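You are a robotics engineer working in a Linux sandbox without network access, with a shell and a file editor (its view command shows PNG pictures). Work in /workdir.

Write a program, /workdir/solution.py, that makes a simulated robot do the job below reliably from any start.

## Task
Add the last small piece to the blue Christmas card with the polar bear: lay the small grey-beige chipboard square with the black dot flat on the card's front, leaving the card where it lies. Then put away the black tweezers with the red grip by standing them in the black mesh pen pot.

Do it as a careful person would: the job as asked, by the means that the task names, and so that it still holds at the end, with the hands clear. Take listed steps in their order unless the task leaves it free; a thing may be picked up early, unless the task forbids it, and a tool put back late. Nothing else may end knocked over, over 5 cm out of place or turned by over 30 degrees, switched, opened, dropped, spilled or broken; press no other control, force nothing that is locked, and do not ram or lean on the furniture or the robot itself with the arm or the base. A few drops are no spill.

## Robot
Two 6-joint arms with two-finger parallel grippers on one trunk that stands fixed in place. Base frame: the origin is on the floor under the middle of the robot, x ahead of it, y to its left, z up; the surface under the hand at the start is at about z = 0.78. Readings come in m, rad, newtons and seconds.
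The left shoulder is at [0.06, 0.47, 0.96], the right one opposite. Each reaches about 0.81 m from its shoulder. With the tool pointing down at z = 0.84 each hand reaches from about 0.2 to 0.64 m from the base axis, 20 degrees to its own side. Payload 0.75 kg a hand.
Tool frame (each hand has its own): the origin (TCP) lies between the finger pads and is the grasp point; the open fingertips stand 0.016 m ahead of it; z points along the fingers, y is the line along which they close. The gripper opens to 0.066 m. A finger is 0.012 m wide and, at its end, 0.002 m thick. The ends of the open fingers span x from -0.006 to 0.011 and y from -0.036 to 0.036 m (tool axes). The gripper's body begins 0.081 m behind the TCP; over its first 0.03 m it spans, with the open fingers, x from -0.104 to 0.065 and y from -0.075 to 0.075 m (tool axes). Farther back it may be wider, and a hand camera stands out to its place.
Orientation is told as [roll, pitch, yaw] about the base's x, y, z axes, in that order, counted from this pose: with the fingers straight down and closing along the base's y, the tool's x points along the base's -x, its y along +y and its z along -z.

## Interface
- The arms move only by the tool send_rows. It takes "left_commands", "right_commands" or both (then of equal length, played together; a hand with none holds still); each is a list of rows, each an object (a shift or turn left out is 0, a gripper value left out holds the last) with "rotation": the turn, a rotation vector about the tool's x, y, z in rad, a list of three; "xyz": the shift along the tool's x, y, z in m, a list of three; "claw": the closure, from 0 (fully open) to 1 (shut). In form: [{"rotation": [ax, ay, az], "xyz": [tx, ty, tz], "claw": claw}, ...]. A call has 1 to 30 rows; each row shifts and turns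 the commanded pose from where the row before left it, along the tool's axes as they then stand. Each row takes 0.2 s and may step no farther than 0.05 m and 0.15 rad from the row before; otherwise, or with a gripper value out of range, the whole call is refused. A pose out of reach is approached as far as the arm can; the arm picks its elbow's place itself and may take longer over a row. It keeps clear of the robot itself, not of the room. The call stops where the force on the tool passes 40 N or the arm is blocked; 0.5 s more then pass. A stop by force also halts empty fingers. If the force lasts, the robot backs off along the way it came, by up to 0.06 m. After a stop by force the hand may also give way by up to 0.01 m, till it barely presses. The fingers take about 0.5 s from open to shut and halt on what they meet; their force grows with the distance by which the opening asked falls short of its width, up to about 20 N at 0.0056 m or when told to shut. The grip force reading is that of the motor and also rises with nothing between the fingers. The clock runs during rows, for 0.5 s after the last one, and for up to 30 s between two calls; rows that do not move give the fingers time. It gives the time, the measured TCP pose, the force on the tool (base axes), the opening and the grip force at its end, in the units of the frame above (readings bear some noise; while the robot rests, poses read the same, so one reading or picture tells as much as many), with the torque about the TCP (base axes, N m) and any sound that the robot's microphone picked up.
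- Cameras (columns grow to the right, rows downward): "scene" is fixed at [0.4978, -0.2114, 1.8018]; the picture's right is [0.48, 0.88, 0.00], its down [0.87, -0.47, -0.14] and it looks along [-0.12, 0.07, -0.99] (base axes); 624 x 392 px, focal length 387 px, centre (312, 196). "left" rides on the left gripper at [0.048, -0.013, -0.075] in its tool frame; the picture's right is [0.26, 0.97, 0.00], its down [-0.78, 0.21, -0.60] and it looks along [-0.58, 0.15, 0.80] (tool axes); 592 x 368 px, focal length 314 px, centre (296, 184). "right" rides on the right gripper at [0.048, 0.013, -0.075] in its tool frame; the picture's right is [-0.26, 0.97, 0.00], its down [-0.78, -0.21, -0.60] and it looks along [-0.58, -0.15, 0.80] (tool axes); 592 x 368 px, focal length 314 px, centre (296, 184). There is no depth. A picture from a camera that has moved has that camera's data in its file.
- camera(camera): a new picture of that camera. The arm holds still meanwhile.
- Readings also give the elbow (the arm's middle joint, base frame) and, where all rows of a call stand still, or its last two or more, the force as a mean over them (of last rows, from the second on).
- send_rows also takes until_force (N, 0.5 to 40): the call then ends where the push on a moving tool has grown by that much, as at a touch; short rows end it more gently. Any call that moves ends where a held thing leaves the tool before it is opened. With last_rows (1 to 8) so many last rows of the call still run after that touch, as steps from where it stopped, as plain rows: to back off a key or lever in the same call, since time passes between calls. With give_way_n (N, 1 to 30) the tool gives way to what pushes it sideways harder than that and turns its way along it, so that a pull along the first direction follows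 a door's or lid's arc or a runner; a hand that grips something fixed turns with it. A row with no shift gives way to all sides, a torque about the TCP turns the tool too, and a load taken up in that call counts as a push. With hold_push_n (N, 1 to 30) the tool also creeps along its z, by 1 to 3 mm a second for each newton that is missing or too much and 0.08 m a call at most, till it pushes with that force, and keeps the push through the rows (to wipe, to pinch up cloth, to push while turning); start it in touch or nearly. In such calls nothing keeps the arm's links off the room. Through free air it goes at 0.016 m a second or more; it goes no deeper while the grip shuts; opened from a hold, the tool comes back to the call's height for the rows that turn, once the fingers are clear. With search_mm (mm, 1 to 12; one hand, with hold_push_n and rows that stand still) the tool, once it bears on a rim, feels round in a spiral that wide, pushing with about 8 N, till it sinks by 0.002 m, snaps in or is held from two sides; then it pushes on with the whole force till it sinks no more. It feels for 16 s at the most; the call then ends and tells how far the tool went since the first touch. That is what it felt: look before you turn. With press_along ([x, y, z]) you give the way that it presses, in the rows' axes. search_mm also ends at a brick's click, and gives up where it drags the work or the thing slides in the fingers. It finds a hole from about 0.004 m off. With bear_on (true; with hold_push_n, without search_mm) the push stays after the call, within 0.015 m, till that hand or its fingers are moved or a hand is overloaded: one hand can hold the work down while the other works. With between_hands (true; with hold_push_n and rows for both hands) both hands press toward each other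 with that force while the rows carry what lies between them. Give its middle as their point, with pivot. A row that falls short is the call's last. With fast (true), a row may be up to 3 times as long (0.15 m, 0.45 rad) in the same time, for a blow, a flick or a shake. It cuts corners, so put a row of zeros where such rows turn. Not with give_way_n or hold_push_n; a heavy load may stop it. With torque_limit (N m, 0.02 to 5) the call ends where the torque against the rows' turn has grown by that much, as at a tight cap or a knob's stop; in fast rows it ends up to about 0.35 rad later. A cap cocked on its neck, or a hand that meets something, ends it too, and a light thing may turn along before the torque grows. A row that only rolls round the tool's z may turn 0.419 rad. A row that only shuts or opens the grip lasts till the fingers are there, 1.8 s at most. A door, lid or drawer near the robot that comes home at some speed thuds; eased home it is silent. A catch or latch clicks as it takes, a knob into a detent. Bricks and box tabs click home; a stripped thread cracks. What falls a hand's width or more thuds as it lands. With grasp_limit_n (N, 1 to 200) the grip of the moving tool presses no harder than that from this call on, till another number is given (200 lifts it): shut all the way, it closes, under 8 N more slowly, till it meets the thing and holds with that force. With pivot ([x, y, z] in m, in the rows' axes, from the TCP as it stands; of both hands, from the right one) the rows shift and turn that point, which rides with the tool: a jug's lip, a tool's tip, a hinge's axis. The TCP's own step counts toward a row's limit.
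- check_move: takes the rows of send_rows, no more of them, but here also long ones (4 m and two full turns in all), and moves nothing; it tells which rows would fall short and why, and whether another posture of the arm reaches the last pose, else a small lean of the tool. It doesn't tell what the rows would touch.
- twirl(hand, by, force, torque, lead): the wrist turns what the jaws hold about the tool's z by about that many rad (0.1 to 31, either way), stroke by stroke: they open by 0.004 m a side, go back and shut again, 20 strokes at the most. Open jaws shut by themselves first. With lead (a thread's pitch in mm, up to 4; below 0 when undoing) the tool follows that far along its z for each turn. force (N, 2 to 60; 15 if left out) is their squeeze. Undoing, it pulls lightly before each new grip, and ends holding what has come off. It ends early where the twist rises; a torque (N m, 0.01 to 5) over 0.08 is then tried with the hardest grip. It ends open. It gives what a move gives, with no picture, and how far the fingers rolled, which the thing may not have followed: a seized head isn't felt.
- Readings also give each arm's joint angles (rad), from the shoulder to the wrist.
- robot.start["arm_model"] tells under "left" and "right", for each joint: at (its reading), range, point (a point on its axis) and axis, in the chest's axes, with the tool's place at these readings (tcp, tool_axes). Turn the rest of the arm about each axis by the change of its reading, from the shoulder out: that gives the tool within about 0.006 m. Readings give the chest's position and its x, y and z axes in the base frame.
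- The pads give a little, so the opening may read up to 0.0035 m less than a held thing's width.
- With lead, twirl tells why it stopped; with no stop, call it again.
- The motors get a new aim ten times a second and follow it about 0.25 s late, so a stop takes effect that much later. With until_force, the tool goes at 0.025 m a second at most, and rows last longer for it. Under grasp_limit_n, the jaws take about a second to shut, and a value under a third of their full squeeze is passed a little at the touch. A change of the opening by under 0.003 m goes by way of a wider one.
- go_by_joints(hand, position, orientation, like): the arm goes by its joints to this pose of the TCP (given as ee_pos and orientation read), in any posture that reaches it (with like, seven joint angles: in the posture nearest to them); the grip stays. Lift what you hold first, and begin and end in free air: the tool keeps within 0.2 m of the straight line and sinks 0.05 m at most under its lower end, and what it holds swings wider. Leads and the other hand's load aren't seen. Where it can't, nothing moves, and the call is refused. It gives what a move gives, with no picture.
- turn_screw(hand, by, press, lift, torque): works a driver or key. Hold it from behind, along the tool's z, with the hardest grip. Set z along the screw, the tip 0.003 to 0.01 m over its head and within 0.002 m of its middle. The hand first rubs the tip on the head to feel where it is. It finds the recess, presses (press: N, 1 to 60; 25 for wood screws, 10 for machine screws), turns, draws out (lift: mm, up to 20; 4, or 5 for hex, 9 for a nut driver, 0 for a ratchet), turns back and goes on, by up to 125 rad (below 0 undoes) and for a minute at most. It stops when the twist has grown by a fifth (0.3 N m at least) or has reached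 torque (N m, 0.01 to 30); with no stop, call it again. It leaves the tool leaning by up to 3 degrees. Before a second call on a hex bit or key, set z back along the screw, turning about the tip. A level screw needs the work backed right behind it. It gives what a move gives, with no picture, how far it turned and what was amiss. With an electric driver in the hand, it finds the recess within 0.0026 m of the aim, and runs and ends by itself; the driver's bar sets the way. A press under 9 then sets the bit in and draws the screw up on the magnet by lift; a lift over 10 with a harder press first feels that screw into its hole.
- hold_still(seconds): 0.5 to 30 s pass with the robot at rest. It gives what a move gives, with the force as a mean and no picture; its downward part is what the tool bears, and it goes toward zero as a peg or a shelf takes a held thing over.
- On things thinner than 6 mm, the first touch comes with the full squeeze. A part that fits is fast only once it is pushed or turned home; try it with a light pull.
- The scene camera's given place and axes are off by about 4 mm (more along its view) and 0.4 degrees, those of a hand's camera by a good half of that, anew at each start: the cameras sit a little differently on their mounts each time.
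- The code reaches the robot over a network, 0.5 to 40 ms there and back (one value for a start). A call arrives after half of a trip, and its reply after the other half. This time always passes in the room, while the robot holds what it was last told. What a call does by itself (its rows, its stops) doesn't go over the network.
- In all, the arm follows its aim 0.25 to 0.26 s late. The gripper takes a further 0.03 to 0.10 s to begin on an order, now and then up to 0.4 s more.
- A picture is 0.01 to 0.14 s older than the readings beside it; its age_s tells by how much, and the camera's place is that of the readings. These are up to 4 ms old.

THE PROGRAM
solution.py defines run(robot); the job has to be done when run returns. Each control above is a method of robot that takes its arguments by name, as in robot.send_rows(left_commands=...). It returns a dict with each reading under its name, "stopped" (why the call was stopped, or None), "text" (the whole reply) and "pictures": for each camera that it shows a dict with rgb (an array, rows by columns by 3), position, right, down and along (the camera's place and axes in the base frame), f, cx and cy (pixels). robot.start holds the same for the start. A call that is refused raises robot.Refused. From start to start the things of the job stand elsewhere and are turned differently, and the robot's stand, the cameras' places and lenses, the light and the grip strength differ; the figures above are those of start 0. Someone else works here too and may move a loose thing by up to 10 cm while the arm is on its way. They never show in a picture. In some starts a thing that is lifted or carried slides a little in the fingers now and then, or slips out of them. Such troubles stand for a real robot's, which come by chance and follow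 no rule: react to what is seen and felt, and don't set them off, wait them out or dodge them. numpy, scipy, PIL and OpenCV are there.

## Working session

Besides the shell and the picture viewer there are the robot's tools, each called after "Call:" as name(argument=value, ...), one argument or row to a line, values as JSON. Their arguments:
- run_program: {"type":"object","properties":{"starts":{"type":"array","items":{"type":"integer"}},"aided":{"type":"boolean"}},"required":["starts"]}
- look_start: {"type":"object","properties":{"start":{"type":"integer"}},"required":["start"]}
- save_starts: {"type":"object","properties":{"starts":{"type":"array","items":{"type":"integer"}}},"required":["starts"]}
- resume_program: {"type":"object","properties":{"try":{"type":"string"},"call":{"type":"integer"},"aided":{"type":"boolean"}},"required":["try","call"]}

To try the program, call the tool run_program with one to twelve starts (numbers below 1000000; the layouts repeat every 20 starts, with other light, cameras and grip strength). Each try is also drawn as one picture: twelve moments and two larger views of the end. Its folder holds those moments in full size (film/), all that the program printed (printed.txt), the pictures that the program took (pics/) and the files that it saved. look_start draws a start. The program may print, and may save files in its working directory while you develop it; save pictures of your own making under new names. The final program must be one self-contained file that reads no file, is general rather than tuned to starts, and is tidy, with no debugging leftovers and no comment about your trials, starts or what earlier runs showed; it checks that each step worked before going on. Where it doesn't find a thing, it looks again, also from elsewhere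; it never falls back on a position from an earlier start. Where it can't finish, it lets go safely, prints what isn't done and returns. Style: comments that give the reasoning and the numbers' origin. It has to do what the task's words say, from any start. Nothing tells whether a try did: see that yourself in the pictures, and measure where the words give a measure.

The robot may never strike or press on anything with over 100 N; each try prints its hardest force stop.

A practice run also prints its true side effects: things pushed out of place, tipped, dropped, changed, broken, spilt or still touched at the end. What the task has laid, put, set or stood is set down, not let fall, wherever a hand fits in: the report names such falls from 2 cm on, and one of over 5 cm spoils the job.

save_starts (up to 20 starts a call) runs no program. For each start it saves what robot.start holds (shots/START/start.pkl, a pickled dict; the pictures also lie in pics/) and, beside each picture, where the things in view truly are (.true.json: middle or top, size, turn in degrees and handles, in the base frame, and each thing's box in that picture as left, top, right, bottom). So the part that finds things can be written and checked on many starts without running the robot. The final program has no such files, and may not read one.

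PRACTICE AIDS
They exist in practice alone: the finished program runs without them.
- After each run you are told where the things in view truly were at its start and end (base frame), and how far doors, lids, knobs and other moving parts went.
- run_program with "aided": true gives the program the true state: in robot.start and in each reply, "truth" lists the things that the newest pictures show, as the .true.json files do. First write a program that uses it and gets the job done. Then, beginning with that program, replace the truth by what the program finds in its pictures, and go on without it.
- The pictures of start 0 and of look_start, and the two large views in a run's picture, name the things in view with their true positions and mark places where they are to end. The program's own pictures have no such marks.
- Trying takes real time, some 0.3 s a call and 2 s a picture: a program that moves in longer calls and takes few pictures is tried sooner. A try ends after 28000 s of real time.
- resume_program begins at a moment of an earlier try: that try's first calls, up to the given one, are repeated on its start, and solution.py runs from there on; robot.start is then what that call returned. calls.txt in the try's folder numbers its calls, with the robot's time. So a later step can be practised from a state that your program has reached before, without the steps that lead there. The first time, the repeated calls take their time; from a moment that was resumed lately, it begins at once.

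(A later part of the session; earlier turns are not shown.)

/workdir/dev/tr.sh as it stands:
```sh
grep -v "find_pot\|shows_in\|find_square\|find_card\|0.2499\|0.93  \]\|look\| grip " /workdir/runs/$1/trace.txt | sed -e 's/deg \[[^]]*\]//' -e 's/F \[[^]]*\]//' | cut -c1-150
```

Call:
resume_program(
  try="048_start174",
  call=51,
  aided=true,
)

```text
start 174: the program ran to its end; ended at 219 s after 56 calls; force stops 0; side effects: none; picture: runs/059_start174/film.png
truly, at the start (base frame, m): chipboard square middle [0.381, 0.2, 0.781], turned 156.0 degrees; tweezers middle [0.688, -0.189, 0.791], turned -99.0 degrees; pen pot middle [0.363, -0.388, 0.829], turned -135.0 degrees; ribbon bow middle [0.369, 0.043, 0.786], turned to -0.0 degrees (shut -4.0, open 60.0); ribbon bow middle [0.356, 0.071, 0.783], turned to -4.5 degrees (shut -9.0, open 60.0); card front middle [0.371, 0.012, 0.782], turned to -0.0 degrees (shut 0.0, open 172.0); wax pick middle [0.587, 0.013, 0.79], turned 99.0 degrees; pointed paper snowflake middle [0.608, -0.33, 0.786], turned -82.0 degrees
truly, at the end (base frame, m): chipboard square middle [0.386, 0.006, 0.785], turned 95.0 degrees; tweezers middle [0.352, -0.386, 0.831], turned -117.0 degrees; pen pot middle [0.363, -0.388, 0.829], turned -135.0 degrees; tweezer grip middle [0.355, -0.39, 0.839], turned to -0.0 degrees (shut 0.0, open 4.0); card offcut middle [0.525, 0.594, 0.784], turned -95.0 degrees; card offcut middle [0.525, 0.618, 0.784], turned -91.0 degrees; scrap tray middle [0.525, 0.63, 0.792], turned -90.0 degrees; card offcut middle [0.525, 0.642, 0.784], turned -87.0 degrees; card offcut middle [0.525, 0.666, 0.784], turned -83.0 degrees
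truly, parts that move: ribbon bow turns from -4 (shut) to 60 (open) degrees: -0 at the start, -0 to -0 on the way, -0 at the end; ribbon bow turns from -9 (shut) to 60 (open) degrees: -4.5 at the start, -4.5 to -4.5 on the way, -4.5 at the end; card front turns from 0 (shut) to 172 (open) degrees: -0 at the start, -0 to -0 on the way, -0 at the end; tweezer grip turns from 0 (shut) to 4 (open) degrees: -0 at the start, -0 to 0.1 on the way, -0 at the end; sequin box lid turns from 0 (shut) to 150 (open) degrees: -0 at the start, -0 to -0 on the way, -0 at the end; ribbon bow turns from -4 (shut) to 60 (open) degrees: -4 at the start, -4 to -4 on the way, -4 at the end; ribbon bow turns from -4 (shut) to 60 (open) degrees: -4 at the start, -4 to -4 on the way, -4 at the end; ribbon bow turns from -9 (shut) to 60 (open) degrees: -4.5 at the start, -4.5 to -4.5 on the way, -4.5 at the end
Setback: the tweezers had to be pulled nearer first
```

```bash
cd /workdir; for r in 057 058 059; do echo; sh dev/tr.sh ${r}_start174 | grep "Setback\|tweezers\[\|level"; done
```

```text
#6(0) t100.1 r level twist [-2.2 -2.5  2.8] rise 2.4 w65.9/0.0  
#11(1) t113.7 r set_opening  w8.1/23.6  tweezers[0.699, -0.104, 0.791] y-98.0 t5
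#13(1) t120.0 r move to [ 0.6771 -0.2024  0.8149] err [-1.  -1.4  1.4]   w8.1/23.3  tweezers[0.693, -0.146, 0.8] y-98.0 t5
#16(3) t126.2 r touch_down to [ 0.6771 -0.2024  0.8079] err [1.7 2.2 0.3]   w1.9/17.1  tweezers[0.699, -0.143, 0.799] y-107.0 t79
#17(1) t128.4 r move to [ 0.6788 -0.2002  0.8092] err [-0.6  0.7 -0.4]   w1.9/17.1  tweezers[0.698, -0.143, 0.8] y-107.0 t80
#18(1) t129.3 r set_opening  w10.7/0.0  tweezers[0.703, -0.142, 0.79] y-106.0 t0
Setback: the tweezers had to be pulled nearer first
#35(0) t163.0 r level twist [-0.2  0.3 -0.5] rise 1.6 w65.9/0.1  
#48(1) t185.6 r set_opening  w15.2/4.2  tweezers[0.703, -0.142, 0.791] y-107.0 t1
#50(1) t187.5 r set_opening  w15.2/6.0  tweezers[0.703, -0.142, 0.79] y-107.0 t1
#51(1) t189.0 r move to [ 0.6977 -0.1464  0.8307] err [-1.5 -0.1 -3.9]   w15.2/5.6  tweezers[0.701, -0.142, 0.804] y-107.0 t2
#53(1) t199.5 r move to [ 0.3805 -0.3739  0.9795] err [-3.2  0.1 -0.1]   w15.2/5.9  tweezers[0.36, -0.377, 0.965] y-134.0 t69
#55(1) t204.4 r move to [ 0.362  -0.3927  0.8965] err [-2.3 -2.6 -0.8]   w15.2/6.3  tweezers[0.343, -0.398, 0.882] y-135.0 t70
#57(1) t206.3 r move to [ 0.362  -0.3927  0.8645] err [-1.7 -1.3  0.1]   w15.2/6.5  tweezers[0.344, -0.396, 0.85] y-134.0 t70
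#58(1) t207.7 r set_opening  w21.8/0.1  tweezers[0.352, -0.389, 0.831] y-115.0 t69 pen pot[0.365, -0.39, 0.829] y-134.0 t0
#59(1) t211.0 r move to [ 0.362  -0.3927  0.9775] err [ 0.1 -1.5 -1.7]   w21.8/0.1  tweezers[0.352, -0.388, 0.831] y-116.0 t68

#6(0) t106.2 r level twist [-0.5 -0.2 -1. ] rise 3.0 w65.9/0.0  
#14(1) t124.8 r set_opening  w0.7/0.0  tweezers[0.697, -0.105, 0.791] y-89.0 t2
#15(1) t125.7 r set_opening  w0.7/0.0  tweezers[0.697, -0.105, 0.791] y-88.0 t2
#16(1) t131.8 r move to [ 0.6757 -0.2     0.8147] err [-0.2 -1.2  0.7]   w0.7/0.1  tweezers[0.697, -0.105, 0.79] y-88.0 t0
Setback: the tweezers had to be pulled nearer first
#36(0) t175.6 r level twist [ 0.6  1.3 -1.8] rise 2.6 w65.9/0.1  
#41(1) t192.0 r set_opening  w8.1/23.2  tweezers[0.697, -0.102, 0.791] y-94.0 t0
#42(1) t192.9 r set_opening  w8.1/23.2  tweezers[0.697, -0.103, 0.791] y-94.0 t0
#44(2) t200.4 r move to [ 0.6819 -0.2011  0.8149] err [-1.7  1.3 -1.7]   w8.1/23.1  tweezers[0.693, -0.145, 0.797] y-94.0 t1
#47(3) t205.8 r touch_down to [ 0.6819 -0.2011  0.8079] err [ 1.   0.3 -1.2]   w8.1/23.6  tweezers[0.696, -0.146, 0.791] y-94.0 t2
#48(1) t207.9 r move to [ 0.6829 -0.2008  0.8077] err [-0.3  0.3  0.4]   w8.1/23.3  tweezers[0.695, -0.145, 0.793] y-94.0 t2
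#49(1) t209.0 r set_opening  w17.0/0.1  tweezers[0.695, -0.145, 0.79] y-95.0 t0
Setback: the tweezers had to be pulled nearer first
#59(0) t231.9 r level twist [ 1.3  1.3 -1.7] rise 0.4 w65.9/0.0  
#86(1) t280.3 r set_opening  w14.8/5.6  tweezers[0.694, -0.145, 0.79] y-96.0 t0
#88(1) t282.2 r set_opening  w14.8/5.5  tweezers[0.694, -0.145, 0.791] y-96.0 t0
#89(1) t283.7 r move to [ 0.688  -0.1522  0.8265] err [0.1 0.4 0.3]   w14.8/6.0  tweezers[0.694, -0.145, 0.809] y-96.0 t0
#91(1) t293.9 r move to [ 0.3763 -0.3748  0.9787] err [ 1.7 -1.6  2.1]   w14.8/5.5  tweezers[0.364, -0.377, 0.965] y-137.0 t68
#93(1) t297.8 r move to [ 0.3578 -0.3937  0.8977] err [ 1.7 -2.5  0.1]   w14.8/5.3  tweezers[0.346, -0.397, 0.882] y-136.0 t68
#95(1) t299.8 r move to [ 0.3578 -0.3937  0.8637] err [ 0.5 -3.2  0.7]   w14.8/5.4  tweezers[0.344, -0.398, 0.849] y-137.0 t70 pen pot[0.362, -0.389, 
#96(1) t301.7 r set_opening  w21.8/0.0  tweezers[0.347, -0.402, 0.838] y-126.0 t70 pen pot[0.365, -0.392, 0.829] y-136.0 t0
#97(1) t305.1 r move to [ 0.3578 -0.3937  0.9767] err [ 1.1 -0.8 -0.4]   w21.8/0.1  tweezers[0.353, -0.389, 0.831] y-119.0 t74

#6(0) t116.6 r level twist [ 0.2  0.5 -0.7] rise 2.7 w65.9/0.1  
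#11(1) t130.3 r set_opening  w8.1/19.3  tweezers[0.698, -0.105, 0.791] y-95.0 t4
#13(1) t137.4 r move to [ 0.6749 -0.198   0.8147] err [-1.5 -1.5 -2.1]   w8.1/19.3  tweezers[0.686, -0.146, 0.797] y-94.0 t4
#15(2) t141.2 r touch_down to [ 0.6749 -0.198   0.8077] err [2.7 2.2 0.1]   w8.1/19.3  tweezers[0.69, -0.142, 0.793] y-94.0 t4
#16(1) t143.3 r move to [ 0.6776 -0.1958  0.8088] err [0.7 0.1 0.3]   w8.1/19.0  tweezers[0.691, -0.142, 0.794] y-94.0 t4
#17(1) t145.3 r set_opening  w17.4/0.0  tweezers[0.691, -0.141, 0.79] y-95.0 t0
Setback: the tweezers had to be pulled nearer first
#27(0) t167.4 r level twist [ 0.5  0.5 -1. ] rise 1.9 w65.9/0.0  
#40(1) t189.4 r set_opening  w15.2/4.0  tweezers[0.691, -0.14, 0.791] y-96.0 t1
#42(1) t191.3 r set_opening  w14.8/8.6  tweezers[0.692, -0.141, 0.79] y-97.0 t1
#43(1) t193.8 r move to [ 0.6858 -0.1488  0.8278] err [-0.1 -0.2 -2.8]   w14.8/8.9  tweezers[0.692, -0.141, 0.806] y-97.0 t1
#45(1) t203.9 r move to [ 0.3769 -0.3764  0.9808] err [-2.   2.1  1. ]   w14.8/9.5  tweezers[0.361, -0.376, 0.966] y-136.0 t69
#47(1) t207.3 r move to [ 0.3584 -0.3962  0.8998] err [-1.1  0.4  0.5]   w14.8/8.8  tweezers[0.344, -0.397, 0.884] y-137.0 t69
#49(1) t209.0 r move to [ 0.3574 -0.3942  0.8678] err [-0.5 -0.9  0.2]   w14.8/8.7  tweezers[0.344, -0.396, 0.852] y-138.0 t69
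#50(1) t210.3 r set_opening  w21.8/0.1  tweezers[0.345, -0.4, 0.839] y-124.0 t71
#51(1) t213.7 r move to [ 0.3574 -0.3942  0.9808] err [-2.4 -1.  -1.8]   w21.8/0.0  tweezers[0.352, -0.386, 0.831] y-117.0 t73
```

```bash
cd /workdir && cp -r src src_bak10 && ./build.sh dev && wc -l src/*.py solution.py && cat build.sh
```

```text
1470 solution.py
   120 src/a_head.py
   398 src/b_see.py
   328 src/c_arm.py
   557 src/d_job.py
    28 src/z_awk.py
    67 src/z_dev.py
    33 src/z_exp.py
    24 src/z_hover.py
    16 src/z_probe.py
     8 src/z_res.py
  1470 solution.py
  3049 total
#!/bin/bash
# ./build.sh dev  -> with tracing;  ./build.sh -> final
cd /workdir; cat src/a_head.py src/b_see.py src/c_arm.py src/d_job.py > solution.py
[ "$1" = dev ] && cat src/z_dev.py >> solution.py
python3 -c "import solution"; wc -l solution.py
```

```bash
cd /workdir && cat src/a_head.py src/b_see.py
```

```text
"""Lay the chipboard square on the Christmas card, then stand the tweezers in the pen pot.

The fixed camera tells roughly where things are. The arm's readings are degrees off, so
before a grasp the hand finds its true tilt and height from two pictures of the table's
texture, and from then on it steers by its own camera. Each thing is looked at again just
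before it is touched, and each step is checked and, if need be, done again.

Lengths are in metres and angles in radians, in the base frame unless told otherwise.
"""
import copy
from collections import namedtuple
from contextlib import suppress
from itertools import product

import cv2
import numpy as np
from scipy.ndimage import gaussian_filter, gaussian_filter1d
from scipy.optimize import least_squares
from scipy.spatial.transform import Rotation

DEG = np.pi / 180
UP = np.array([0.0, 0.0, 1.0])

# The room. The table's height is given; the cutting mat on it is 6 mm thick.
TABLE_Z = 0.780
MAT_Z = 0.786
SAFE_Z = 0.93       # with the TCP this high, the fingers pass 3 cm over the pot, the tallest thing
# Middle and half size of the part of the table that the arms can get to.
WORK_MIDDLE = (0.54, -0.05)
WORK_HALF = (0.32, 0.58)

# The things' shapes, measured in rectified close-up pictures.
SQUARE_HALF = np.array([0.0165, 0.018])
SQUARE_TOP = 0.001
DOT_PLACE = np.array([0.0, 0.0045, 0.0])    # from the square's middle
DOT_RADIUS = 0.009
CARD_HALF = np.array([0.0695, 0.0535])      # the card's x runs from its fold to the greeting
CARD_TOP = 0.005                            # its raised middle panel
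STAMP_X = -0.0125                           # the dark blue frame round the bear
STAMP_HALF = np.array([0.0235, 0.0195])
# The ribbon bow reaches to (-3, -9) mm on the card; here the square lies flat beside it.
LAY_PLACE = np.array([-0.014, 0.011, 0.0])
# On the tweezers, with x along them, from the surface under the spot to grip. That spot is
# on the red pad at their middle, where they are too broad to roll over between the fingers.
PAD = np.array([0.002, 0.0, 0.0125])
PAD_ON_EDGE = np.array([0.002, 0.0055, 0.008])      # after a fall there may be one to either side
PAD_AREA = np.pi * 0.0145 * 0.007
ENDS = np.array([[-0.057, 0.0, 0.005], [0.063, 0.0, 0.005]])
POT_RADIUS = 0.039                          # middle of the rim's wire
POT_HEIGHT = 0.098
POT_FLOOR = 0.003

# The hand, in tool axes, with y counted outward from a finger's inner face: the two corners
# of a fingertip and the edges that run back from them, triangulated with the hand's camera.
TIP_NEAR = np.array([0.0092, 0.0, 0.016])
TIP_FAR = np.array([-0.0012, 0.0, 0.016])
EDGE_NEAR = np.array([0.178, 0.507, -1.0])
EDGE_FAR = np.array([-0.359, 0.098, -1.0])
FULL_OPENING = 0.066

# A thing's middle at the height of the surface that it lies on, its turn about z, and how it lies.
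Thing = namedtuple("Thing", "place yaw on_edge", defaults=[False])


class Setback(Exception):
    """A step did not go as it should; the message tells what was seen or felt."""


# ---------------------------------------------------------------- geometry

def rotation(vector):
    return Rotation.from_rotvec(vector).as_matrix()


def rotation_vector(matrix):
    return Rotation.from_matrix(matrix).as_rotvec()


def heading(angle):
    """Level unit vectors at these angles from the x axis."""
    return np.stack([np.cos(angle), np.sin(angle), np.zeros_like(angle)], -1)


def direction(vector):
    return np.arctan2(vector[1], vector[0])


def circle(count):
    return heading(np.linspace(0, 2 * np.pi, count, endpoint=False))


def wrapped(angle, period=2 * np.pi):
    return (angle + period / 2) % period - period / 2


def level_distance(a, b):
    return np.linalg.norm((np.asarray(a) - b)[..., :2], axis=-1)


def on_thing(thing, points):
    """Points given in a thing's own axes, in the base frame."""
    return thing.place + np.asarray(points) @ rotation(UP * thing.yaw).T


def rectangle(half, count):
    """Points along a rectangle's sides, clear of its corners, and their outward normals."""
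    normals = np.repeat(circle(4), count, axis=0)
    along = np.tile(np.linspace(-0.8, 0.8, count), 4)[:, None] * np.cross(UP, normals)
    return (normals + along) * [*half, 0], normals


def hand_axes(yaw, pitch=0.0, roll=0.0):
    """Tool axes with the fingers down, then swung toward yaw by pitch and to its left by roll."""
    return Rotation.from_euler("ZXY", [yaw, roll, -pitch]).as_matrix() @ np.diag([-1.0, 1.0, -1.0])


def hand_yaw(axes):
    return np.arctan2(-axes[0, 1], axes[1, 1])


# ---------------------------------------------------------------- pictures

LIGHT, RED, YELLOW = range(3)


def tones_of(rgb):
    """Log brightness, red over green and green over blue: light and colour cast only shift them."""
    red, green, blue = np.moveaxis(np.log(np.asarray(rgb, np.float32) + 4), -1, 0)
    return np.dstack([(red + green + blue) / 3, red - green, green - blue])


def sample(image, pixels):
    """The image's values at these (column, row) places; NaN outside it."""
    places = np.clip(pixels, -9, 9999).astype(np.float32).reshape(-1, pixels.shape[-2], 2)
    values = cv2.remap(image, places, None, cv2.INTER_LINEAR, borderValue=(np.nan,) * 3)
    return values.reshape(pixels.shape[:-1] + image.shape[2:])


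def capped(values, cap):
    """Evidence from -1 to 1; what is hidden counts neither for nor against."""
    return np.nan_to_num(np.clip(values / cap, -1, 1))


class View:
    """A picture with its camera. Tones are told relative to the table's wood; hidden is NaN.

    On that scale the mat is about (0.1, -0.10, -0.23), the card (0.1, -0.28, -0.23), the red
    pad (-1.0, 0.85, -0.17), and black things are below -0.8 in light.
    """

    def __init__(self, picture, wood=0.0):
        self.tones = tones_of(picture["rgb"]) - np.float32(wood)
        self.position = np.array(picture["position"], float)
        axes = np.column_stack([picture["right"], picture["down"], picture["along"]])
        self.axes = Rotation.from_matrix(axes).as_matrix()
        self.focal = picture["f"]
        self.centre = np.array([picture["cx"], picture["cy"]]) - 0.5

    def project(self, points):
        local = (points - self.position) @ self.axes
        return self.centre + self.focal * local[..., :2] / np.maximum(local[..., 2:], 1e-4)

    def rays(self, pixels):
        return (pixels - self.centre) / self.focal @ self.axes[:, :2].T + self.axes[:, 2]

    def on_level(self, pixels, z):
        rays = self.rays(pixels)
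        return self.position + rays * (z - self.position[2]) / rays[..., 2:]

    def at(self, points):
        return sample(self.tones, self.project(points))

    def plan(self, z, step, middle=WORK_MIDDLE, half=WORK_HALF):
        """A level grid of points and their tones: the picture as if seen from straight above."""
        xs, ys = (m + np.arange(-h, h, step) for m, h in zip(middle, np.broadcast_to(half, 2)))
        points = np.stack(np.meshgrid(xs, ys, z, indexing="ij"), -1)[:, :, 0]
        return points, self.at(points)

    def hide(self, points):
        """Blank out what lies behind the solid with these corners, with 2 pixels to spare."""
        hull = cv2.convexHull(np.int32(np.round(self.project(points))))
        hidden = cv2.fillConvexPoly(np.zeros(self.tones.shape[:2], np.uint8), hull, 1)
        self.tones[cv2.dilate(hidden, np.ones((5, 5))) > 0] = np.nan

    def moved(self, pivot, turn, shift):
        other = copy.copy(self)
        other.axes = turn @ self.axes
        other.position = pivot + turn @ (self.position - pivot) + shift
        return other


def wood_tone(picture):
    """The table's tone in this camera: the yellower of the bright pixels on the work area."""
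    tones = View(picture).plan(TABLE_Z, 0.005)[1].reshape(-1, 3)
    tones = tones[tones[:, LIGHT] > np.nanpercentile(tones[:, LIGHT], 90) - 0.6]
    return np.median(tones[tones[:, YELLOW] > np.percentile(tones[:, YELLOW], 92) - 0.1], axis=0)


def is_wood(tones):
    return (np.abs(tones) < [0.8, 0.1, 0.11]).all(-1)


def is_mat(tones):
    return (np.abs(tones - [0, -0.10, -0.23]) < [0.7, 0.08, 0.1]).all(-1)


def surface_under(view, place, radius):
    """The height of the table or of the mat, whichever shows more of round this place."""
    tones = view.plan(TABLE_Z, 0.003, place, radius)[1]
    return MAT_Z if is_mat(tones).sum() > 2 * is_wood(tones).sum() else TABLE_Z


def set_on_surface(view, point, top, radius):
    """The foot of a thing whose top, this high above its surface, shows where the point does."""
    z = surface_under(view, point, radius)
    return view.on_level(view.project(point), z + top) - UP * top


def ring_steps(image, inner, outer, count):
    """Round each cell of a plan, by direction: how the value rises from one radius to the other."""
    def shifted(offset):
        matrix = np.float32([[1, 0, -offset[1]], [0, 1, -offset[0]]])
        return cv2.warpAffine(image, matrix, image.shape[::-1], borderValue=np.nan)
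    return np.array([shifted(way * outer) - shifted(way * inner) for way in circle(count)])


def peak(score):
    return np.unravel_index(np.argmax(score), score.shape)


def fit_outline(image, outline, guess, spread):
    """Fit outline(parameters) = (pixels, pixels just outside them) to edges where the image rises.

    Gives the parameters and the share of the outline that lies within a pixel of such an edge.
    """
    found = guess = np.array(guess, float)
    for reach in (8, 4, 3):
        pixels, outside = outline(found)
        normals = (outside - pixels) / np.linalg.norm(outside - pixels, axis=1, keepdims=True)
        steps = np.arange(-reach - 2, reach + 2.05, 0.1)
        profiles = sample(image, pixels[:, None] + normals[:, None] * steps[:, None])
        slopes = gaussian_filter1d(profiles, 8, axis=1, order=1, truncate=2.5)[:, 20:-20]
        slopes = np.nan_to_num(slopes)
        seen = slopes.max(1) > 0
        edges = pixels + normals * steps[20 + slopes.argmax(1), None]

        def misses(parameters):
            return ((outline(parameters)[0] - edges) * normals).sum(1)[seen]

        found = least_squares(lambda x: np.r_[misses(x), 0.5 * (x - guess) / spread], found,
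                              loss="soft_l1", f_scale=0.5, x_scale=spread).x
    return found, np.sum(np.abs(misses(found)) < 1) / len(pixels)


# ---------------------------------------------------------------- finding the things

def find_square(view, before=None):
    """A black disc with light all round it, on a board that differs in hue from what it lies on.

    Far things seen at a slant can look like that, so a hand looks only near where it was before.
    """
    step = 0.0015
    middle, half = (before.place, 0.1) if before else (WORK_MIDDLE, WORK_HALF)
    points, tones = view.plan(TABLE_Z + SQUARE_TOP, step, middle, half)
    # The dot is glossy: under a highlight it is hardly darker than the board, but still bluer.
    inner, outer = DOT_RADIUS - 0.0035, DOT_RADIUS + 0.0035
    rises = ring_steps(tones @ np.float32([1, 2, 2]), inner / step, outer / step, 12)
    score = np.sort(np.nan_to_num(rises), axis=0)[2]
    for _ in range(6):
        if score.max() < 0.5:
            break
        near = level_distance(points, points[peak(score)]) < 0.02
        dot = points[near & (score > 0.6 * score.max())].mean(0)
        score[near] = 0
        square = board_round(view, set_on_surface(view, dot, SQUARE_TOP, 0.05))
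        if square:
            return square
    return None


def board_round(view, dot):
    """The square whose dot is here, or None if no such board shows round it."""
    top = UP * SQUARE_TOP
    ring = view.at(dot + top + circle(24) * (DOT_RADIUS + 0.003))
    if np.isnan(ring).mean() > 0.5:
        return None
    board = np.nanmedian(ring, axis=0)
    if not (abs(board[RED] + 0.02) < 0.1 and -0.25 < board[YELLOW] < -0.04):
        return None
    hues = cv2.GaussianBlur(view.tones - board, (3, 3), 0)[..., [RED, YELLOW]]
    unlike = np.minimum(np.linalg.norm(hues, axis=-1), 0.15)
    sides, normals = rectangle(SQUARE_HALF, 10)

    def outline(x, margin=0.0):
        thing = Thing(dot + top + [x[0], x[1], 0], x[2])
        return [view.project(on_thing(thing, (sides - DOT_PLACE) * x[3] + normals * out))
                for out in (-margin, 0.002)]

    def contrast(yaw):
        inside, outside = outline([0, 0, yaw, 1], 0.002)
        return capped(sample(unlike, outside) - sample(unlike, inside), 0.1).mean()

    yaw = max(np.arange(0, 360, 4) * DEG, key=contrast)
    # The board's edges reach 0.34 or more, those round other black spots up to 0.25.
    if contrast(yaw) < 0.28:
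        return None
    x, _ = fit_outline(unlike, outline, [0, 0, yaw, 1], np.array([0.001, 0.001, 0.05, 0.03]))
    return Thing(on_thing(Thing(dot + [x[0], x[1], 0], x[2]), -DOT_PLACE * x[3]), x[2])


def find_card(view, before=None):
    """A blue rectangle of the card's size; the frame round the bear tells its top from its foot.

    A quarter of it has to show, which rules out the other blue things on the table. Near where
    it was seen before, and turned much as it was, less will do. Such a view may hide whole sides,
    so the card stays where it was unless 2 cm of an edge speak for a shift (of up to 3 cm).
    """
    step = 0.002
    middle, half, yaws, least = WORK_MIDDLE, WORK_HALF, np.arange(0, 360, 4) * DEG, 0.25
    if before:
        middle, half, yaws, least = before.place, 0.2, before.yaw + np.arange(-21, 22, 3) * DEG, 0.08
    points, tones = view.plan(TABLE_Z + CARD_TOP, step, middle, half)
    # Where the camera's red is overexposed, the mat looks as blue as the card, but plain.
    patterned = cv2.morphologyEx(np.nan_to_num(tones[..., RED]), cv2.MORPH_GRADIENT, np.ones((9, 9))) > 0.1
    blue = patterned & (tones[..., LIGHT] > -0.7) & (tones[..., RED] < -0.18)
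    evidence = np.float32(blue - 1.0 * is_wood(tones) - 0.2 * is_mat(tones))
    deep = np.float32(capped(np.minimum(tones[..., RED] + 0.3, 0), -0.4) * blue)
    cells = np.mgrid[-45:46, -45:46].transpose(1, 2, 0) * step
    doubt = 0.02 * np.minimum(level_distance(points, before.place), 0.03) / step ** 2 if before else 0
    best, card = -np.inf, None
    for yaw in yaws:
        local = cells @ rotation(UP * yaw)[:2, :2]
        edge = (np.abs(local) - CARD_HALF).max(-1)
        frame = np.abs((np.abs(local - [STAMP_X, 0]) - STAMP_HALF).max(-1))
        score = cv2.filter2D(evidence, -1, np.float32(edge < 0), borderType=cv2.BORDER_CONSTANT)
        score += cv2.filter2D(deep, -1, np.float32(3 * (frame < 0.003) - (frame < 0.009))) - doubt
        if score.max() > best:
            best, card = score.max(), Thing(points[peak(score)], yaw)
    if best * step ** 2 < least * 4 * CARD_HALF.prod():
        return None
    return Thing(set_on_surface(view, card.place, CARD_TOP, 0.1), card.yaw)


def find_pot(view):
    """A thin dark ring at the rim's height straight above a dark disc on the table."""
    step = 0.002
    points, low = view.plan(TABLE_Z + POT_FLOOR, step)
    high = view.plan(TABLE_Z + POT_HEIGHT - 0.001, step)[1]
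    rim = ring_steps(high[..., LIGHT], POT_RADIUS / step, POT_RADIUS / step + 3, 36)
    foot = ring_steps(low[..., LIGHT], POT_RADIUS / step - 4, POT_RADIUS / step + 3, 36)
    score = (2 * capped(rim, 0.9).mean(0) + capped(foot, 0.4).mean(0)) / 3
    if score.max() < 0.45:
        return None
    return Thing(points[peak(score)] - UP * POT_FLOOR, 0.0)


def find_rim(view, pot, reach):
    """The pot within this reach of where it was, by its rim alone, which is near the hand's camera.

    That makes the hand's tilt matter little, and the rim's size in the picture tells its height.
    The fingers and the tweezers hide up to two thirds of it. Other dark edges can pass for a
    quarter of a rim, so it takes more than that to believe that the pot has been moved.
    """
    step = 0.001
    best, found = 0.23, None
    for rise in np.arange(-0.014, 0.015, 0.002):
        points, tones = view.plan(TABLE_Z + POT_HEIGHT + rise, step, pot.place, POT_RADIUS + reach)
        rim = ring_steps(tones[..., LIGHT], POT_RADIUS / step, POT_RADIUS / step + 2.5, 48)
        score = capped(rim, 0.9).mean(0) - 0.08 * (level_distance(points, pot.place) > 0.025)
        if score.max() > best:
            best, found = score.max(), Thing(points[peak(score)] - UP * POT_HEIGHT, 0.0)
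    return found


def is_pad(tones):
    return (tones[..., RED] > 0.3) & (tones[..., YELLOW] < 0.02) & (tones[..., LIGHT] > -2.0)


def find_tweezers(view, before=None):
    """Lying tweezers: a red patch in the middle of a thin dark line.

    The place is that of the spot to grip. The yaw is toward the points, or the same way as before.
    """
    step = 0.001
    points, tones = view.plan(MAT_Z + PAD[2], step)
    red = is_pad(tones)
    # Lying on edge they show just a sliver of the pad on either side; these count as one patch.
    count, labels = cv2.connectedComponents(cv2.dilate(np.uint8(red), np.ones((11, 11))))
    yaws, offsets = np.arange(0, 360, 2) * DEG, np.arange(-16, 17) * step
    grid = (heading(yaws)[:, None, None] * np.linspace(0.02, 0.05, 11)[:, None, None]
            + heading(yaws + np.pi / 2)[:, None, None] * offsets[:, None])
    best, found = 0.35, None
    for label in range(1, count):
        patch = points[red & (labels == label)]
        size = len(patch) * step ** 2 / PAD_AREA
        if not 0.05 < size < 2.5:
            continue
        # From above, a third of a pad shows at most when they lie on edge.
        on_edge = before.on_edge if before else size < 0.6
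        ahead, aside, top = PAD_ON_EDGE if on_edge else PAD
        pad = set_on_surface(view, patch.mean(0), top, 0.04)
        unmoved = before and level_distance(pad, before.place) < 0.02
        # By direction from the pad and offset to the side: is it darker there than 10 mm either way?
        light = np.exp(view.at(pad + UP * PAD[2] / 2 + grid)[..., LIGHT])
        ridge = np.fmin(light[..., :-20], light[..., 20:]) - light[..., 10:-10]
        dark, seen = capped(ridge, 0.35).sum(1), np.isfinite(ridge).sum(1)
        dark, seen = (half + np.roll(half, len(yaws) // 2, axis=0)[:, ::-1] for half in (dark, seen))
        score = gaussian_filter(dark / np.maximum(seen, 10), 1.5, mode=["wrap", "nearest"])
        if unmoved:
            score += 0.25   # the fingers, as dark as the tweezers, may be right beside them by now
        if score.max() > best:
            best, turn = score.max(), peak(score)[0]
            ways = [turn, turn - len(yaws) // 2]
            # Less black shows toward the points than toward the handle.
            way = min(ways, key=lambda i: abs(wrapped(yaws[i] - before.yaw)) if before
                      else np.sum(light[i, :, 8:-8] < 0.4))
            # On edge their curved ends stand up, which a low camera takes for a turn.
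            yaw = before.yaw if on_edge and unmoved else yaws[way]
            # And from 3 degrees to one side, only the pad on that side shows.
            side = np.clip(np.sin(direction(view.position - pad) - yaw) / (3 * DEG), -1, 1)
            found = Thing(on_thing(Thing(pad, yaw), [-ahead, -side * aside, 0]), yaw, on_edge)
    return found


def shows_in_pot(view, pot):
    """Whether the tweezers' pad shows halfway down inside the pot: 10 square mm of it at least."""
    points, tones = view.plan(pot.place[2] + POT_HEIGHT / 2, 0.001, pot.place, POT_RADIUS)
    return is_pad(tones)[level_distance(points, pot.place) < 0.03].sum() >= 10


# ---------------------------------------------------------------- the hand's true pose

def texture(view, place, step):
    """A plan of the fine grain of the surface round this place, and where it is bare."""
    points, tones = view.plan(place[2], step, place, 0.13)
    smooth = cv2.GaussianBlur(tones, (7, 7), 0)
    on_mat = place[2] > (TABLE_Z + MAT_Z) / 2
    bare = is_mat(smooth) if on_mat else is_wood(smooth)
    if on_mat and bare.any():
        # White things on the mat are yellower than it by 0.06 or more.
        bare &= smooth[..., YELLOW] < np.percentile(smooth[bare, YELLOW], 15) + 0.05
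    bare = cv2.erode(np.float32(bare), np.ones((7, 7)))
    light = np.nan_to_num(tones[..., LIGHT])
    shade = cv2.GaussianBlur(light * bare, (0, 0), 3) / (cv2.GaussianBlur(bare, (0, 0), 3) + 1e-6)
    return points, (cv2.GaussianBlur(light, (0, 0), 0.8) - shade) * bare, bare


def match_texture(first, second, place, reach):
    """Pixels in two views that show the same patch, each pair with a weight by direction.

    Wood grain fixes a patch across the grain far better than along it, hence the weights.
    """
    step, half = 0.0005, 16
    points, grain_a, bare_a = texture(first, place, step)
    _, grain_b, bare_b = texture(second, place, step)
    usable = cv2.blur(bare_a * bare_b, (2 * half + 1,) * 2) > 0.7
    wide = half + reach
    pairs = []
    for i in range(wide, len(points) - wide, 12):
        for j in range(wide, len(points) - wide, 12):
            if not usable[i, j]:
                continue
            score = cv2.matchTemplate(grain_b[i - wide:i + wide + 1, j - wide:j + wide + 1],
                                      grain_a[i - half:i + half + 1, j - half:j + half + 1],
                                      cv2.TM_CCOEFF_NORMED)
            u, v = peak(score)
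            if score[u, v] < 0.5 or min(u, v) == 0 or max(u, v) == 2 * reach:
                continue
            # A paraboloid through the peak and its neighbours gives the fraction of a cell.
            s = score[u - 1:u + 2, v - 1:v + 2].astype(float)
            mixed = (s[0, 2] + s[2, 0] - s[0, 0] - s[2, 2]) / 4
            bend = [[2 * s[1, 1] - s[0, 1] - s[2, 1], mixed], [mixed, 2 * s[1, 1] - s[1, 0] - s[1, 2]]]
            sharpness, ways = np.linalg.eigh(bend)
            if sharpness[0] < 1e-4:
                continue
            fraction = np.linalg.solve(bend, [s[2, 1] - s[0, 1], s[1, 2] - s[1, 0]]) / 2
            if np.abs(fraction).max() < 1.5:
                shift = np.r_[(fraction + [u, v] - reach) * step, 0]
                pairs.append((first.project(points[i, j]), second.project(points[i, j] + shift),
                              (ways * np.sqrt(sharpness / sharpness[1])).T))
    if len(pairs) < 25:
        raise Setback("too little of the table's texture shows to level the hand")
    return map(np.array, zip(*pairs))


def level_error(views, pivots, places):
    """The turn and rise of the hand that make two views agree, which show one thing at these places."""
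    # Unknowns and their likely sizes: the turn (the 2 to 6 degrees given), the rise, and the
    # far smaller turn and shift by which the error changes from one view to the other.
    spread = np.r_[[4 * DEG] * 3, 0.005, [0.25 * DEG] * 3, [0.0006] * 3]

    def corrected(x):
        return (views[0].moved(pivots[0], rotation(x[:3] + x[4:7]), UP * x[3] + x[7:]),
                views[1].moved(pivots[1], rotation(x[:3]), UP * x[3]))

    def misses(x, z, pixels_a, pixels_b, weights):
        a, b = corrected(x)
        return np.einsum("nij,nj->ni", weights, (a.on_level(pixels_a, z) - b.on_level(pixels_b, z))[:, :2])

    def fitted(x, matches, trust):
        return least_squares(lambda x: np.r_[(misses(x, *matches) * trust).ravel(), x / spread], x,
                             x_scale=spread).x

    # The thing gives a first fit, close enough not to mistake a line of the mat's grid for the next.
    pixels = [view.project(place[None]) for view, place in zip(views, places)]
    x = fitted(np.zeros(10), (places[1][2], *pixels, np.eye(2)[None]), 1 / 0.0007)
    place = np.r_[places[1][:2], surface_under(views[0], places[0], 0.12)]
    for reach, tolerances in ((7, (2e-3, 1e-3, 4e-4)), (5, (4e-4, 2e-4)), (4, (2e-4, 1e-4))):
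        matches = place[2], *match_texture(*corrected(x), place, reach)
        # Narrowing the tolerance sheds false matches and things that stand above the surface.
        for tolerance in tolerances:
            squares = (misses(x, *matches) ** 2).sum(1, keepdims=True)
            x = fitted(x, matches, tolerance / (tolerance ** 2 + squares))
    # By chance, at most one match in seven would come within 0.3 mm in a search of 2 mm.
    if np.mean(squares < 0.0003 ** 2) < 0.25:
        raise Setback("two pictures of the table do not agree")
    return rotation(x[:3]), x[3]
```

```bash
cd /workdir && cat src/c_arm.py
```

```text
# ---------------------------------------------------------------- the arm

JOINTS = [0, 1, 3, 4, 5, 6]     # the readings have a seventh entry that does not move
SHOULDER, ELBOW, WRIST = 1, 2, 4
STRETCHED = 0.95                # the elbow's angle under which friction can stop a move, see in_turns


class Kinematics:
    """One arm: a waist, a shoulder and an elbow, then a wrist whose three axes meet in a point."""

    def __init__(self, start, side):
        model = start["arm_model"][side]
        chest, chest_axes = np.array(start["chest position"]), np.array(start["chest axes"])
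        self.points = np.array(model["point"])[JOINTS] @ chest_axes + chest
        self.axes = np.array(model["axis"])[JOINTS] @ chest_axes
        self.tcp = model["tcp"] @ chest_axes + chest
        self.tool = Rotation.from_matrix((model["tool_axes"] @ chest_axes).T).as_matrix()
        # From here on the model is told for all joints at zero.
        self.tcp, self.tool, self.points, self.axes = self.chain(-np.array(model["at"])[JOINTS])
        self.limits = np.array(model["range"])[JOINTS] + [0.03, -0.03]
        # A nearly straight elbow makes friction read as a large force, a nearly straight wrist
        # spins its two rolls, and a fully bent one brings the gripper up to the forearm.
        self.limits[ELBOW, 0] = 0.52
        self.limits[WRIST] = 0.15, 2.03

    def chain(self, joints):
        """The TCP, the tool's axes, and a point on each joint's axis with that axis."""
        turn, shift, points, axes = np.eye(3), np.zeros(3), [], []
        for point, axis, step in zip(self.points, self.axes, rotation(self.axes * joints[:, None])):
            points.append(turn @ point + shift)
            axes.append(turn @ axis)
            turn, shift = turn @ step, shift + turn @ (point - step @ point)
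        return turn @ self.tcp + shift, turn @ self.tool, np.array(points), np.array(axes)

    def forward(self, joints):
        return self.chain(joints)[:2]

    def inverse(self, position, axes):
        """The joints for a pose, elbow up and wrist bent down; stretched if it is too far."""
        shoulder, elbow, wrist = self.points[[1, 2, 4]]
        aim = position + axes @ self.tool.T @ (wrist - self.tcp) - shoulder
        upper, fore = (complex(link[0], link[2]) for link in (elbow - shoulder, wrist - elbow))
        span = complex(np.hypot(*aim[:2]), aim[2])
        cosine = (abs(span) ** 2 - abs(upper) ** 2 - abs(fore) ** 2) / (2 * abs(upper * fore))
        bend = np.angle(fore / upper) + np.arccos(np.clip(cosine, -1, 1))
        dip = np.angle((upper + fore * np.exp(-1j * bend)) / span)
        return self.with_wrist([np.arctan2(aim[1], aim[0]) * np.sign(self.axes[0, 2]), dip, bend], axes)

    def with_wrist(self, joints, axes):
        """The first three of these joints, and the wrist's three that give the tool these axes."""
        joints = np.r_[joints[:3], 0, 0, 0]
        basis = np.column_stack([self.axes[3], self.axes[4], np.cross(self.axes[3], self.axes[4])])
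        rest = self.tool @ self.forward(joints)[1].T @ axes @ self.tool.T
        joints[3:] = Rotation.from_matrix(basis.T @ rest @ basis).as_euler("XYX")
        joints[5] *= np.sign(self.axes[3] @ self.axes[5])
        return joints

    def allows(self, joints):
        return bool(np.all((joints > self.limits[:, 0]) & (joints < self.limits[:, 1])))

    def in_turns(self, path):
        """The path, with shoulder and elbow taking turns where the arm is stretched.

        When they turn against each other their friction reads as up to 24 N over the sine of the
        arm's bend, which nears the 40 N of a force stop from an elbow angle of 0.95 down. The joint
        that raises the hand goes first. A repeated row is a pause that lets the two slacken.
        """
        stretched = np.flatnonzero(path[:, ELBOW] < STRETCHED)
        if len(stretched) == 0:
            return path
        first, last = max(stretched[0] - 1, 0), stretched[-1] + 1
        part = path[first:last + 1]
        done = np.r_[0, np.cumsum(np.linalg.norm(np.diff(part, axis=0), axis=1) + 1e-9)]
        change = part[-1] - part[0]
        legs = part[0] + change * done[:, None] / done[-1]
        axes = [self.forward(joints)[1] for joints in part]
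        if change[SHOULDER] * change[ELBOW] < 0:
            lowering = np.arange(6) == (SHOULDER if change[SHOULDER] > 0 else ELBOW)
            legs = np.vstack([np.where(lowering, part[0], legs), np.where(lowering, legs, legs[-1])])
            axes += axes[-1:] * len(part)
        legs = np.array(list(map(self.with_wrist, legs, axes)))
        legs[:, WRIST] = np.clip(legs[:, WRIST], *self.limits[WRIST])
        return np.vstack([path[:first + 1], legs, path[last + 1:]])

    def lag(self, joints):
        """How far each joint's command is from the joint: by sag, and either way by friction.

        The figures are fitted to the readings; both grow with the lever that the weight has.
        """
        tcp, _, points, axes = self.chain(joints)
        outward = np.cross(axes[1], UP)
        arm, forearm = (points[4] - points[1]) @ outward - 0.45, (tcp - points[2]) @ outward - 0.3
        sag = [0, -0.017 - 0.05 * arm, -0.006 - 0.056 * forearm, -0.001, -0.001, 0]
        friction = [0.0026, 0.02 + 0.03 * arm, 0.008, 0.0036, 0.005, 0.0033]
        return np.array(sag), np.array(friction)


def on_finger(points, side, opening):
    """Points of a finger in tool axes; side is the sign of that finger's y."""
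    return (np.asarray(points) + [0, opening / 2, 0]) * [1, side, 1]


def camera_mount(view, opening):
    """Where the hand's camera truly sits, from the fingertips' outline in a view in tool axes."""
    corners = np.array([TIP_NEAR + 0.018 * EDGE_NEAR, TIP_NEAR, TIP_FAR, TIP_FAR + 0.015 * EDGE_FAR])
    shares = np.linspace(0.15, 0.85, 10)[:, None]
    edge = np.vstack([a + (b - a) * shares for a, b in zip(corners, corners[1:])])
    points = np.vstack([on_finger(edge, side, opening) for side in (-1, 1)])
    along = np.gradient(view.project(points).reshape(2, 3, -1, 2), axis=2)
    normals = (along[..., ::-1] * [1, -1] * np.reshape([1, -1], (2, 1, 1, 1))).reshape(-1, 2)
    normals /= np.linalg.norm(normals, axis=1, keepdims=True)

    def outline(shift):
        pixels = view.project(points - shift)
        return pixels, pixels + normals

    light = np.exp(view.tones[..., LIGHT])
    shifts = np.mgrid[-8:9, -8:9, -8:9].reshape(3, -1).T * 0.001
    pixels = outline(shifts[:, None])[0]
    score = capped(np.log(sample(light, pixels + 3 * normals) / sample(light, pixels - 3 * normals)), 0.7)
    shift, share = fit_outline(light, outline, shifts[score.sum(1).argmax()], np.full(3, 0.003))
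    return view.position + shift, share


class Arm:
    """One arm with its camera. Poses in and out are true ones, as far as they are known."""

    def __init__(self, robot, side):
        self.robot, self.side, self.reply = robot, side, robot.start
        self.model = Kinematics(robot.start, side)
        self.shoulder = self.model.points[1]
        self.twist, self.rise = np.eye(3), 0.0      # from the read pose to the true one
        # At rest the shoulder and the elbow hang this much under their command.
        self.command = self.joints + [0, -0.009, -0.006, 0, 0, 0]
        self.adrift = False                         # whether a stop has left the command unknown
        self.learnt_lag = np.zeros((2, 6))          # beyond the model's, turning back and forth
        picture = robot.start["pictures"][side]
        self.wood = wood_tone(picture)
        position, axes = self.read_pose
        self.given_mount = View(picture, self.wood).moved(position, axes.T, -position)
        self.mount, self.mount_quality = camera_mount(self.given_mount, self.opening)

    @property
    def read_pose(self):
        turn = Rotation.from_euler("xyz", self.reply[self.side + "_orientation"]).as_matrix()
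        return np.array(self.reply[self.side + "_ee_pos"]), turn @ hand_axes(0.0)

    @property
    def pose(self):
        position, axes = self.read_pose
        return position + UP * self.rise, self.twist @ axes

    @property
    def joints(self):
        return self.model.inverse(*self.read_pose)

    @property
    def wrist(self):
        return self.model.chain(self.joints)[2][WRIST] + UP * self.rise

    @property
    def opening(self):
        return self.reply[self.side + "_width"]

    def joints_for(self, position, axes):
        return self.model.inverse(position - UP * self.rise, self.twist.T @ axes)

    def reaches(self, position, axes):
        return self.model.allows(self.joints_for(position, axes))

    def bearing(self, place):
        return direction(place - self.shoulder)

    # ---- moving

    def send(self, commands, claw=None, **options):
        """Play joint commands as rows, one each."""
        for first in range(0, len(commands), 30):
            rows = []
            for command in commands[first:first + 30]:
                (p0, r0), (p1, r1) = self.model.forward(self.command), self.model.forward(command)
                rows.append({"xyz": (r0.T @ (p1 - p0)).tolist(),
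                             "rotation": rotation_vector(r0.T @ r1).tolist(),
                             **({} if claw is None else {"claw": claw})})
                self.command = command
            self.reply = self.robot.send_rows(**{self.side + "_commands": rows}, **options)
            if self.reply["stopped"] or (claw is None and "out of reach" in self.reply["text"]):
                self.command, self.adrift = self.joints, True
                raise Setback(self.reply["stopped"] or f"the {self.side} arm fell short")

    def path(self, position, axes, speed, via=None, eased=True):
        """Joints along the straight line to a pose, one set a row; an arc if that is out of reach.

        With via, the hand first takes on its new axes on the way to that point.
        """
        lead = [self.joints] if via is None else self.path(via, axes, speed, eased=False)
        start, goal = lead[-1], self.joints_for(position, axes)
        if not self.model.allows(goal):
            raise Setback(f"the {self.side} hand cannot reach {np.round(position, 3)}")
        begin, end = self.model.forward(start)[0], self.model.forward(goal)[0]
        # A row takes 0.2 s; the joints may turn 3 rad for each metre of that speed.
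        length = max(np.linalg.norm(end - begin), np.linalg.norm(goal - start) / 3)
        count = int(length / (0.2 * speed)) + 1
        # The last row's way is spread over three, so that the arm does not swing on.
        shares = (np.r_[1:count, [count - 0.45, count - 0.15] * eased, count] / count)[:, None]
        arc = start + (goal - start) * shares
        line = np.array([self.model.inverse(point, self.model.forward(joints)[1])
                         for point, joints in zip(begin + (end - begin) * shares, arc)])
        path = np.vstack([start, line if self.model.allows(line) else arc])
        return np.vstack([lead, self.model.in_turns(path)[1:]])

    def follow(self, path):
        """Lead each joint by its lag, the way that it turns. Gives the ways that they last turned."""
        ways, last_ways, commands = np.zeros(6), np.zeros(6), [self.command]
        anchor = path[0]
        for before, joints in zip(path, path[1:]):
            if not (joints - before)[[SHOULDER, ELBOW]].any():
                ways[[SHOULDER, ELBOW]] = 0
            # Less than a step of the encoders (1.5 mrad) is not worth crossing the friction for.
            turning = np.abs(joints - anchor) > 0.001
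            ways = np.where(turning, np.sign(joints - anchor), ways)
            anchor, last_ways = np.where(turning, joints, anchor), np.where(turning, ways, last_ways)
            sag, friction = self.model.lag(joints)
            learnt = self.learnt_lag.mean(0) + ways * np.diff(self.learnt_lag, axis=0)[0] / 2
            command = joints + sag + ways * friction + learnt
            (p0, r0), (p1, r1) = self.model.forward(commands[-1]), self.model.forward(command)
            size = max(np.linalg.norm(p1 - p0) / 0.047, np.linalg.norm(rotation_vector(r0.T @ r1)) / 0.14)
            commands += list(np.linspace(commands[-1], command, int(size) + 2)[1:])
        self.send(commands[1:])
        return last_ways

    def move(self, position, axes, speed=0.18, within=0.004, via=None):
        """Go through free air to a pose, and correct until the readings are this close to it."""
        nearest = np.inf
        for _ in range(4):
            path, via = self.path(position, axes, speed, via), None
            ways = self.follow(path)
            short = path[-1] - self.joints
            if self.adrift:
                # The arm sags after a stop; where the next move ends tells what the command is.
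                self.command, self.adrift = self.command - short, False
            else:
                self.learnt_lag += 0.6 * np.clip(short, -0.008, 0.008) * [ways < 0, ways > 0]
                self.learnt_lag = np.clip(self.learnt_lag, -0.025, 0.025)
            nearest = min(nearest, np.linalg.norm(self.pose[0] - position))
            if nearest < within:
                return
        if nearest > within + 0.006:
            raise Setback(f"the {self.side} hand is held up on its way")

    def shift(self, offset, **options):
        position, axes = self.pose
        self.move(position + offset, axes, **options)

    def touch_down(self, position, axes, press):
        """Lower onto a surface expected at this pose, until the hand stays `press` above its aim.

        The force readings are mostly friction, but the soft arm is a spring of under 1 N a mm.
        Gives how far above the expected height the hand has stopped.
        """
        for depth in np.arange(press + 0.001, press + 0.012, 0.002):
            self.follow(self.path(position - UP * depth, axes, 0.02))
            above = self.pose[0][2] - position[2]
            if above + depth > press:
                # Left like this, the joints would creep on and pin the fingers to the table.
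                neutral = self.joints + self.model.lag(self.joints)[0] + self.learnt_lag.mean(0)
                self.send(np.linspace(self.command, neutral, 4)[1:3])
                return self.pose[0][2] - position[2]
        raise Setback("no surface was felt where it was seen")

    def lift_off(self, height):
        """Raise the fingertips by a millimetre or so. Only the wrist moves that finely."""
        goal = self.pose[0][2] + height
        tcp, _, points, axes = self.model.chain(self.joints)
        levers = np.cross(axes, tcp - points)[:, 2] * (np.arange(6) > ELBOW)
        for _ in range(8):
            if self.pose[0][2] >= goal:
                break
            self.send([self.command + 0.0007 * levers / (levers @ levers)])

    def set_opening(self, opening, **options):
        self.send([self.command] * 2, float(np.clip(1 - opening / FULL_OPENING, 0, 1)), **options)

    def grip(self, force):
        """Shut the fingers with this force, wait until they stand, and give their opening."""
        for _ in range(5):
            before = self.opening
            self.set_opening(0.0, grasp_limit_n=force)
            if abs(before - self.opening) < 0.0004:
                break
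        return self.opening

    # ---- looking

    def look(self):
        """A view from the hand with the fingers blanked out; view.hand is the hand's pose then."""
        view = View(self.robot.camera(camera=self.side)["pictures"][self.side], self.wood)
        axes = view.axes @ self.given_mount.axes.T
        position = view.position - axes @ self.given_mount.position
        if self.mount_quality < 0.95 and self.opening > 0.06:
            again = camera_mount(view.moved(position, axes.T, -position), self.opening)
            if again[1] > self.mount_quality:
                self.mount, self.mount_quality = again
        view.position = position + axes @ self.mount
        blade = [TIP_NEAR, TIP_FAR, TIP_NEAR + 0.065 * EDGE_NEAR, TIP_FAR + 0.085 * EDGE_FAR,
                 [-0.02, 0.07, -0.05]]
        root = [[0.016, 0.024, -0.029], [0.016, 0.09, -0.029], [-0.02, 0.07, -0.05]]
        for part, side in product((blade, root), (-1, 1)):
            view.hide(position + on_finger(part, side, self.opening) @ axes.T)
        view = view.moved(position, self.twist, UP * self.rise)
        view.hand = position + UP * self.rise, self.twist @ axes
        return view

    def level(self, first, second, places):
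        """Correct the hand's pose from two views and a thing's place in each; gives the second anew."""
        position, axes = second.hand
        turn, rise = level_error((first, second), (first.hand[0], position), places)
        if np.linalg.norm(rotation_vector(turn @ self.twist)) > 12 * DEG or abs(self.rise + rise) > 0.02:
            raise Setback("the pictures give no likely tilt and height of the hand")
        self.twist, self.rise = turn @ self.twist, self.rise + rise
        view = second.moved(position, turn, UP * rise)
        view.hand = position + UP * rise, turn @ axes
        return view

    def forget_level(self):
        """The correction holds only near the posture in which it was found."""
        self.twist, self.rise = np.eye(3), 0.0
```

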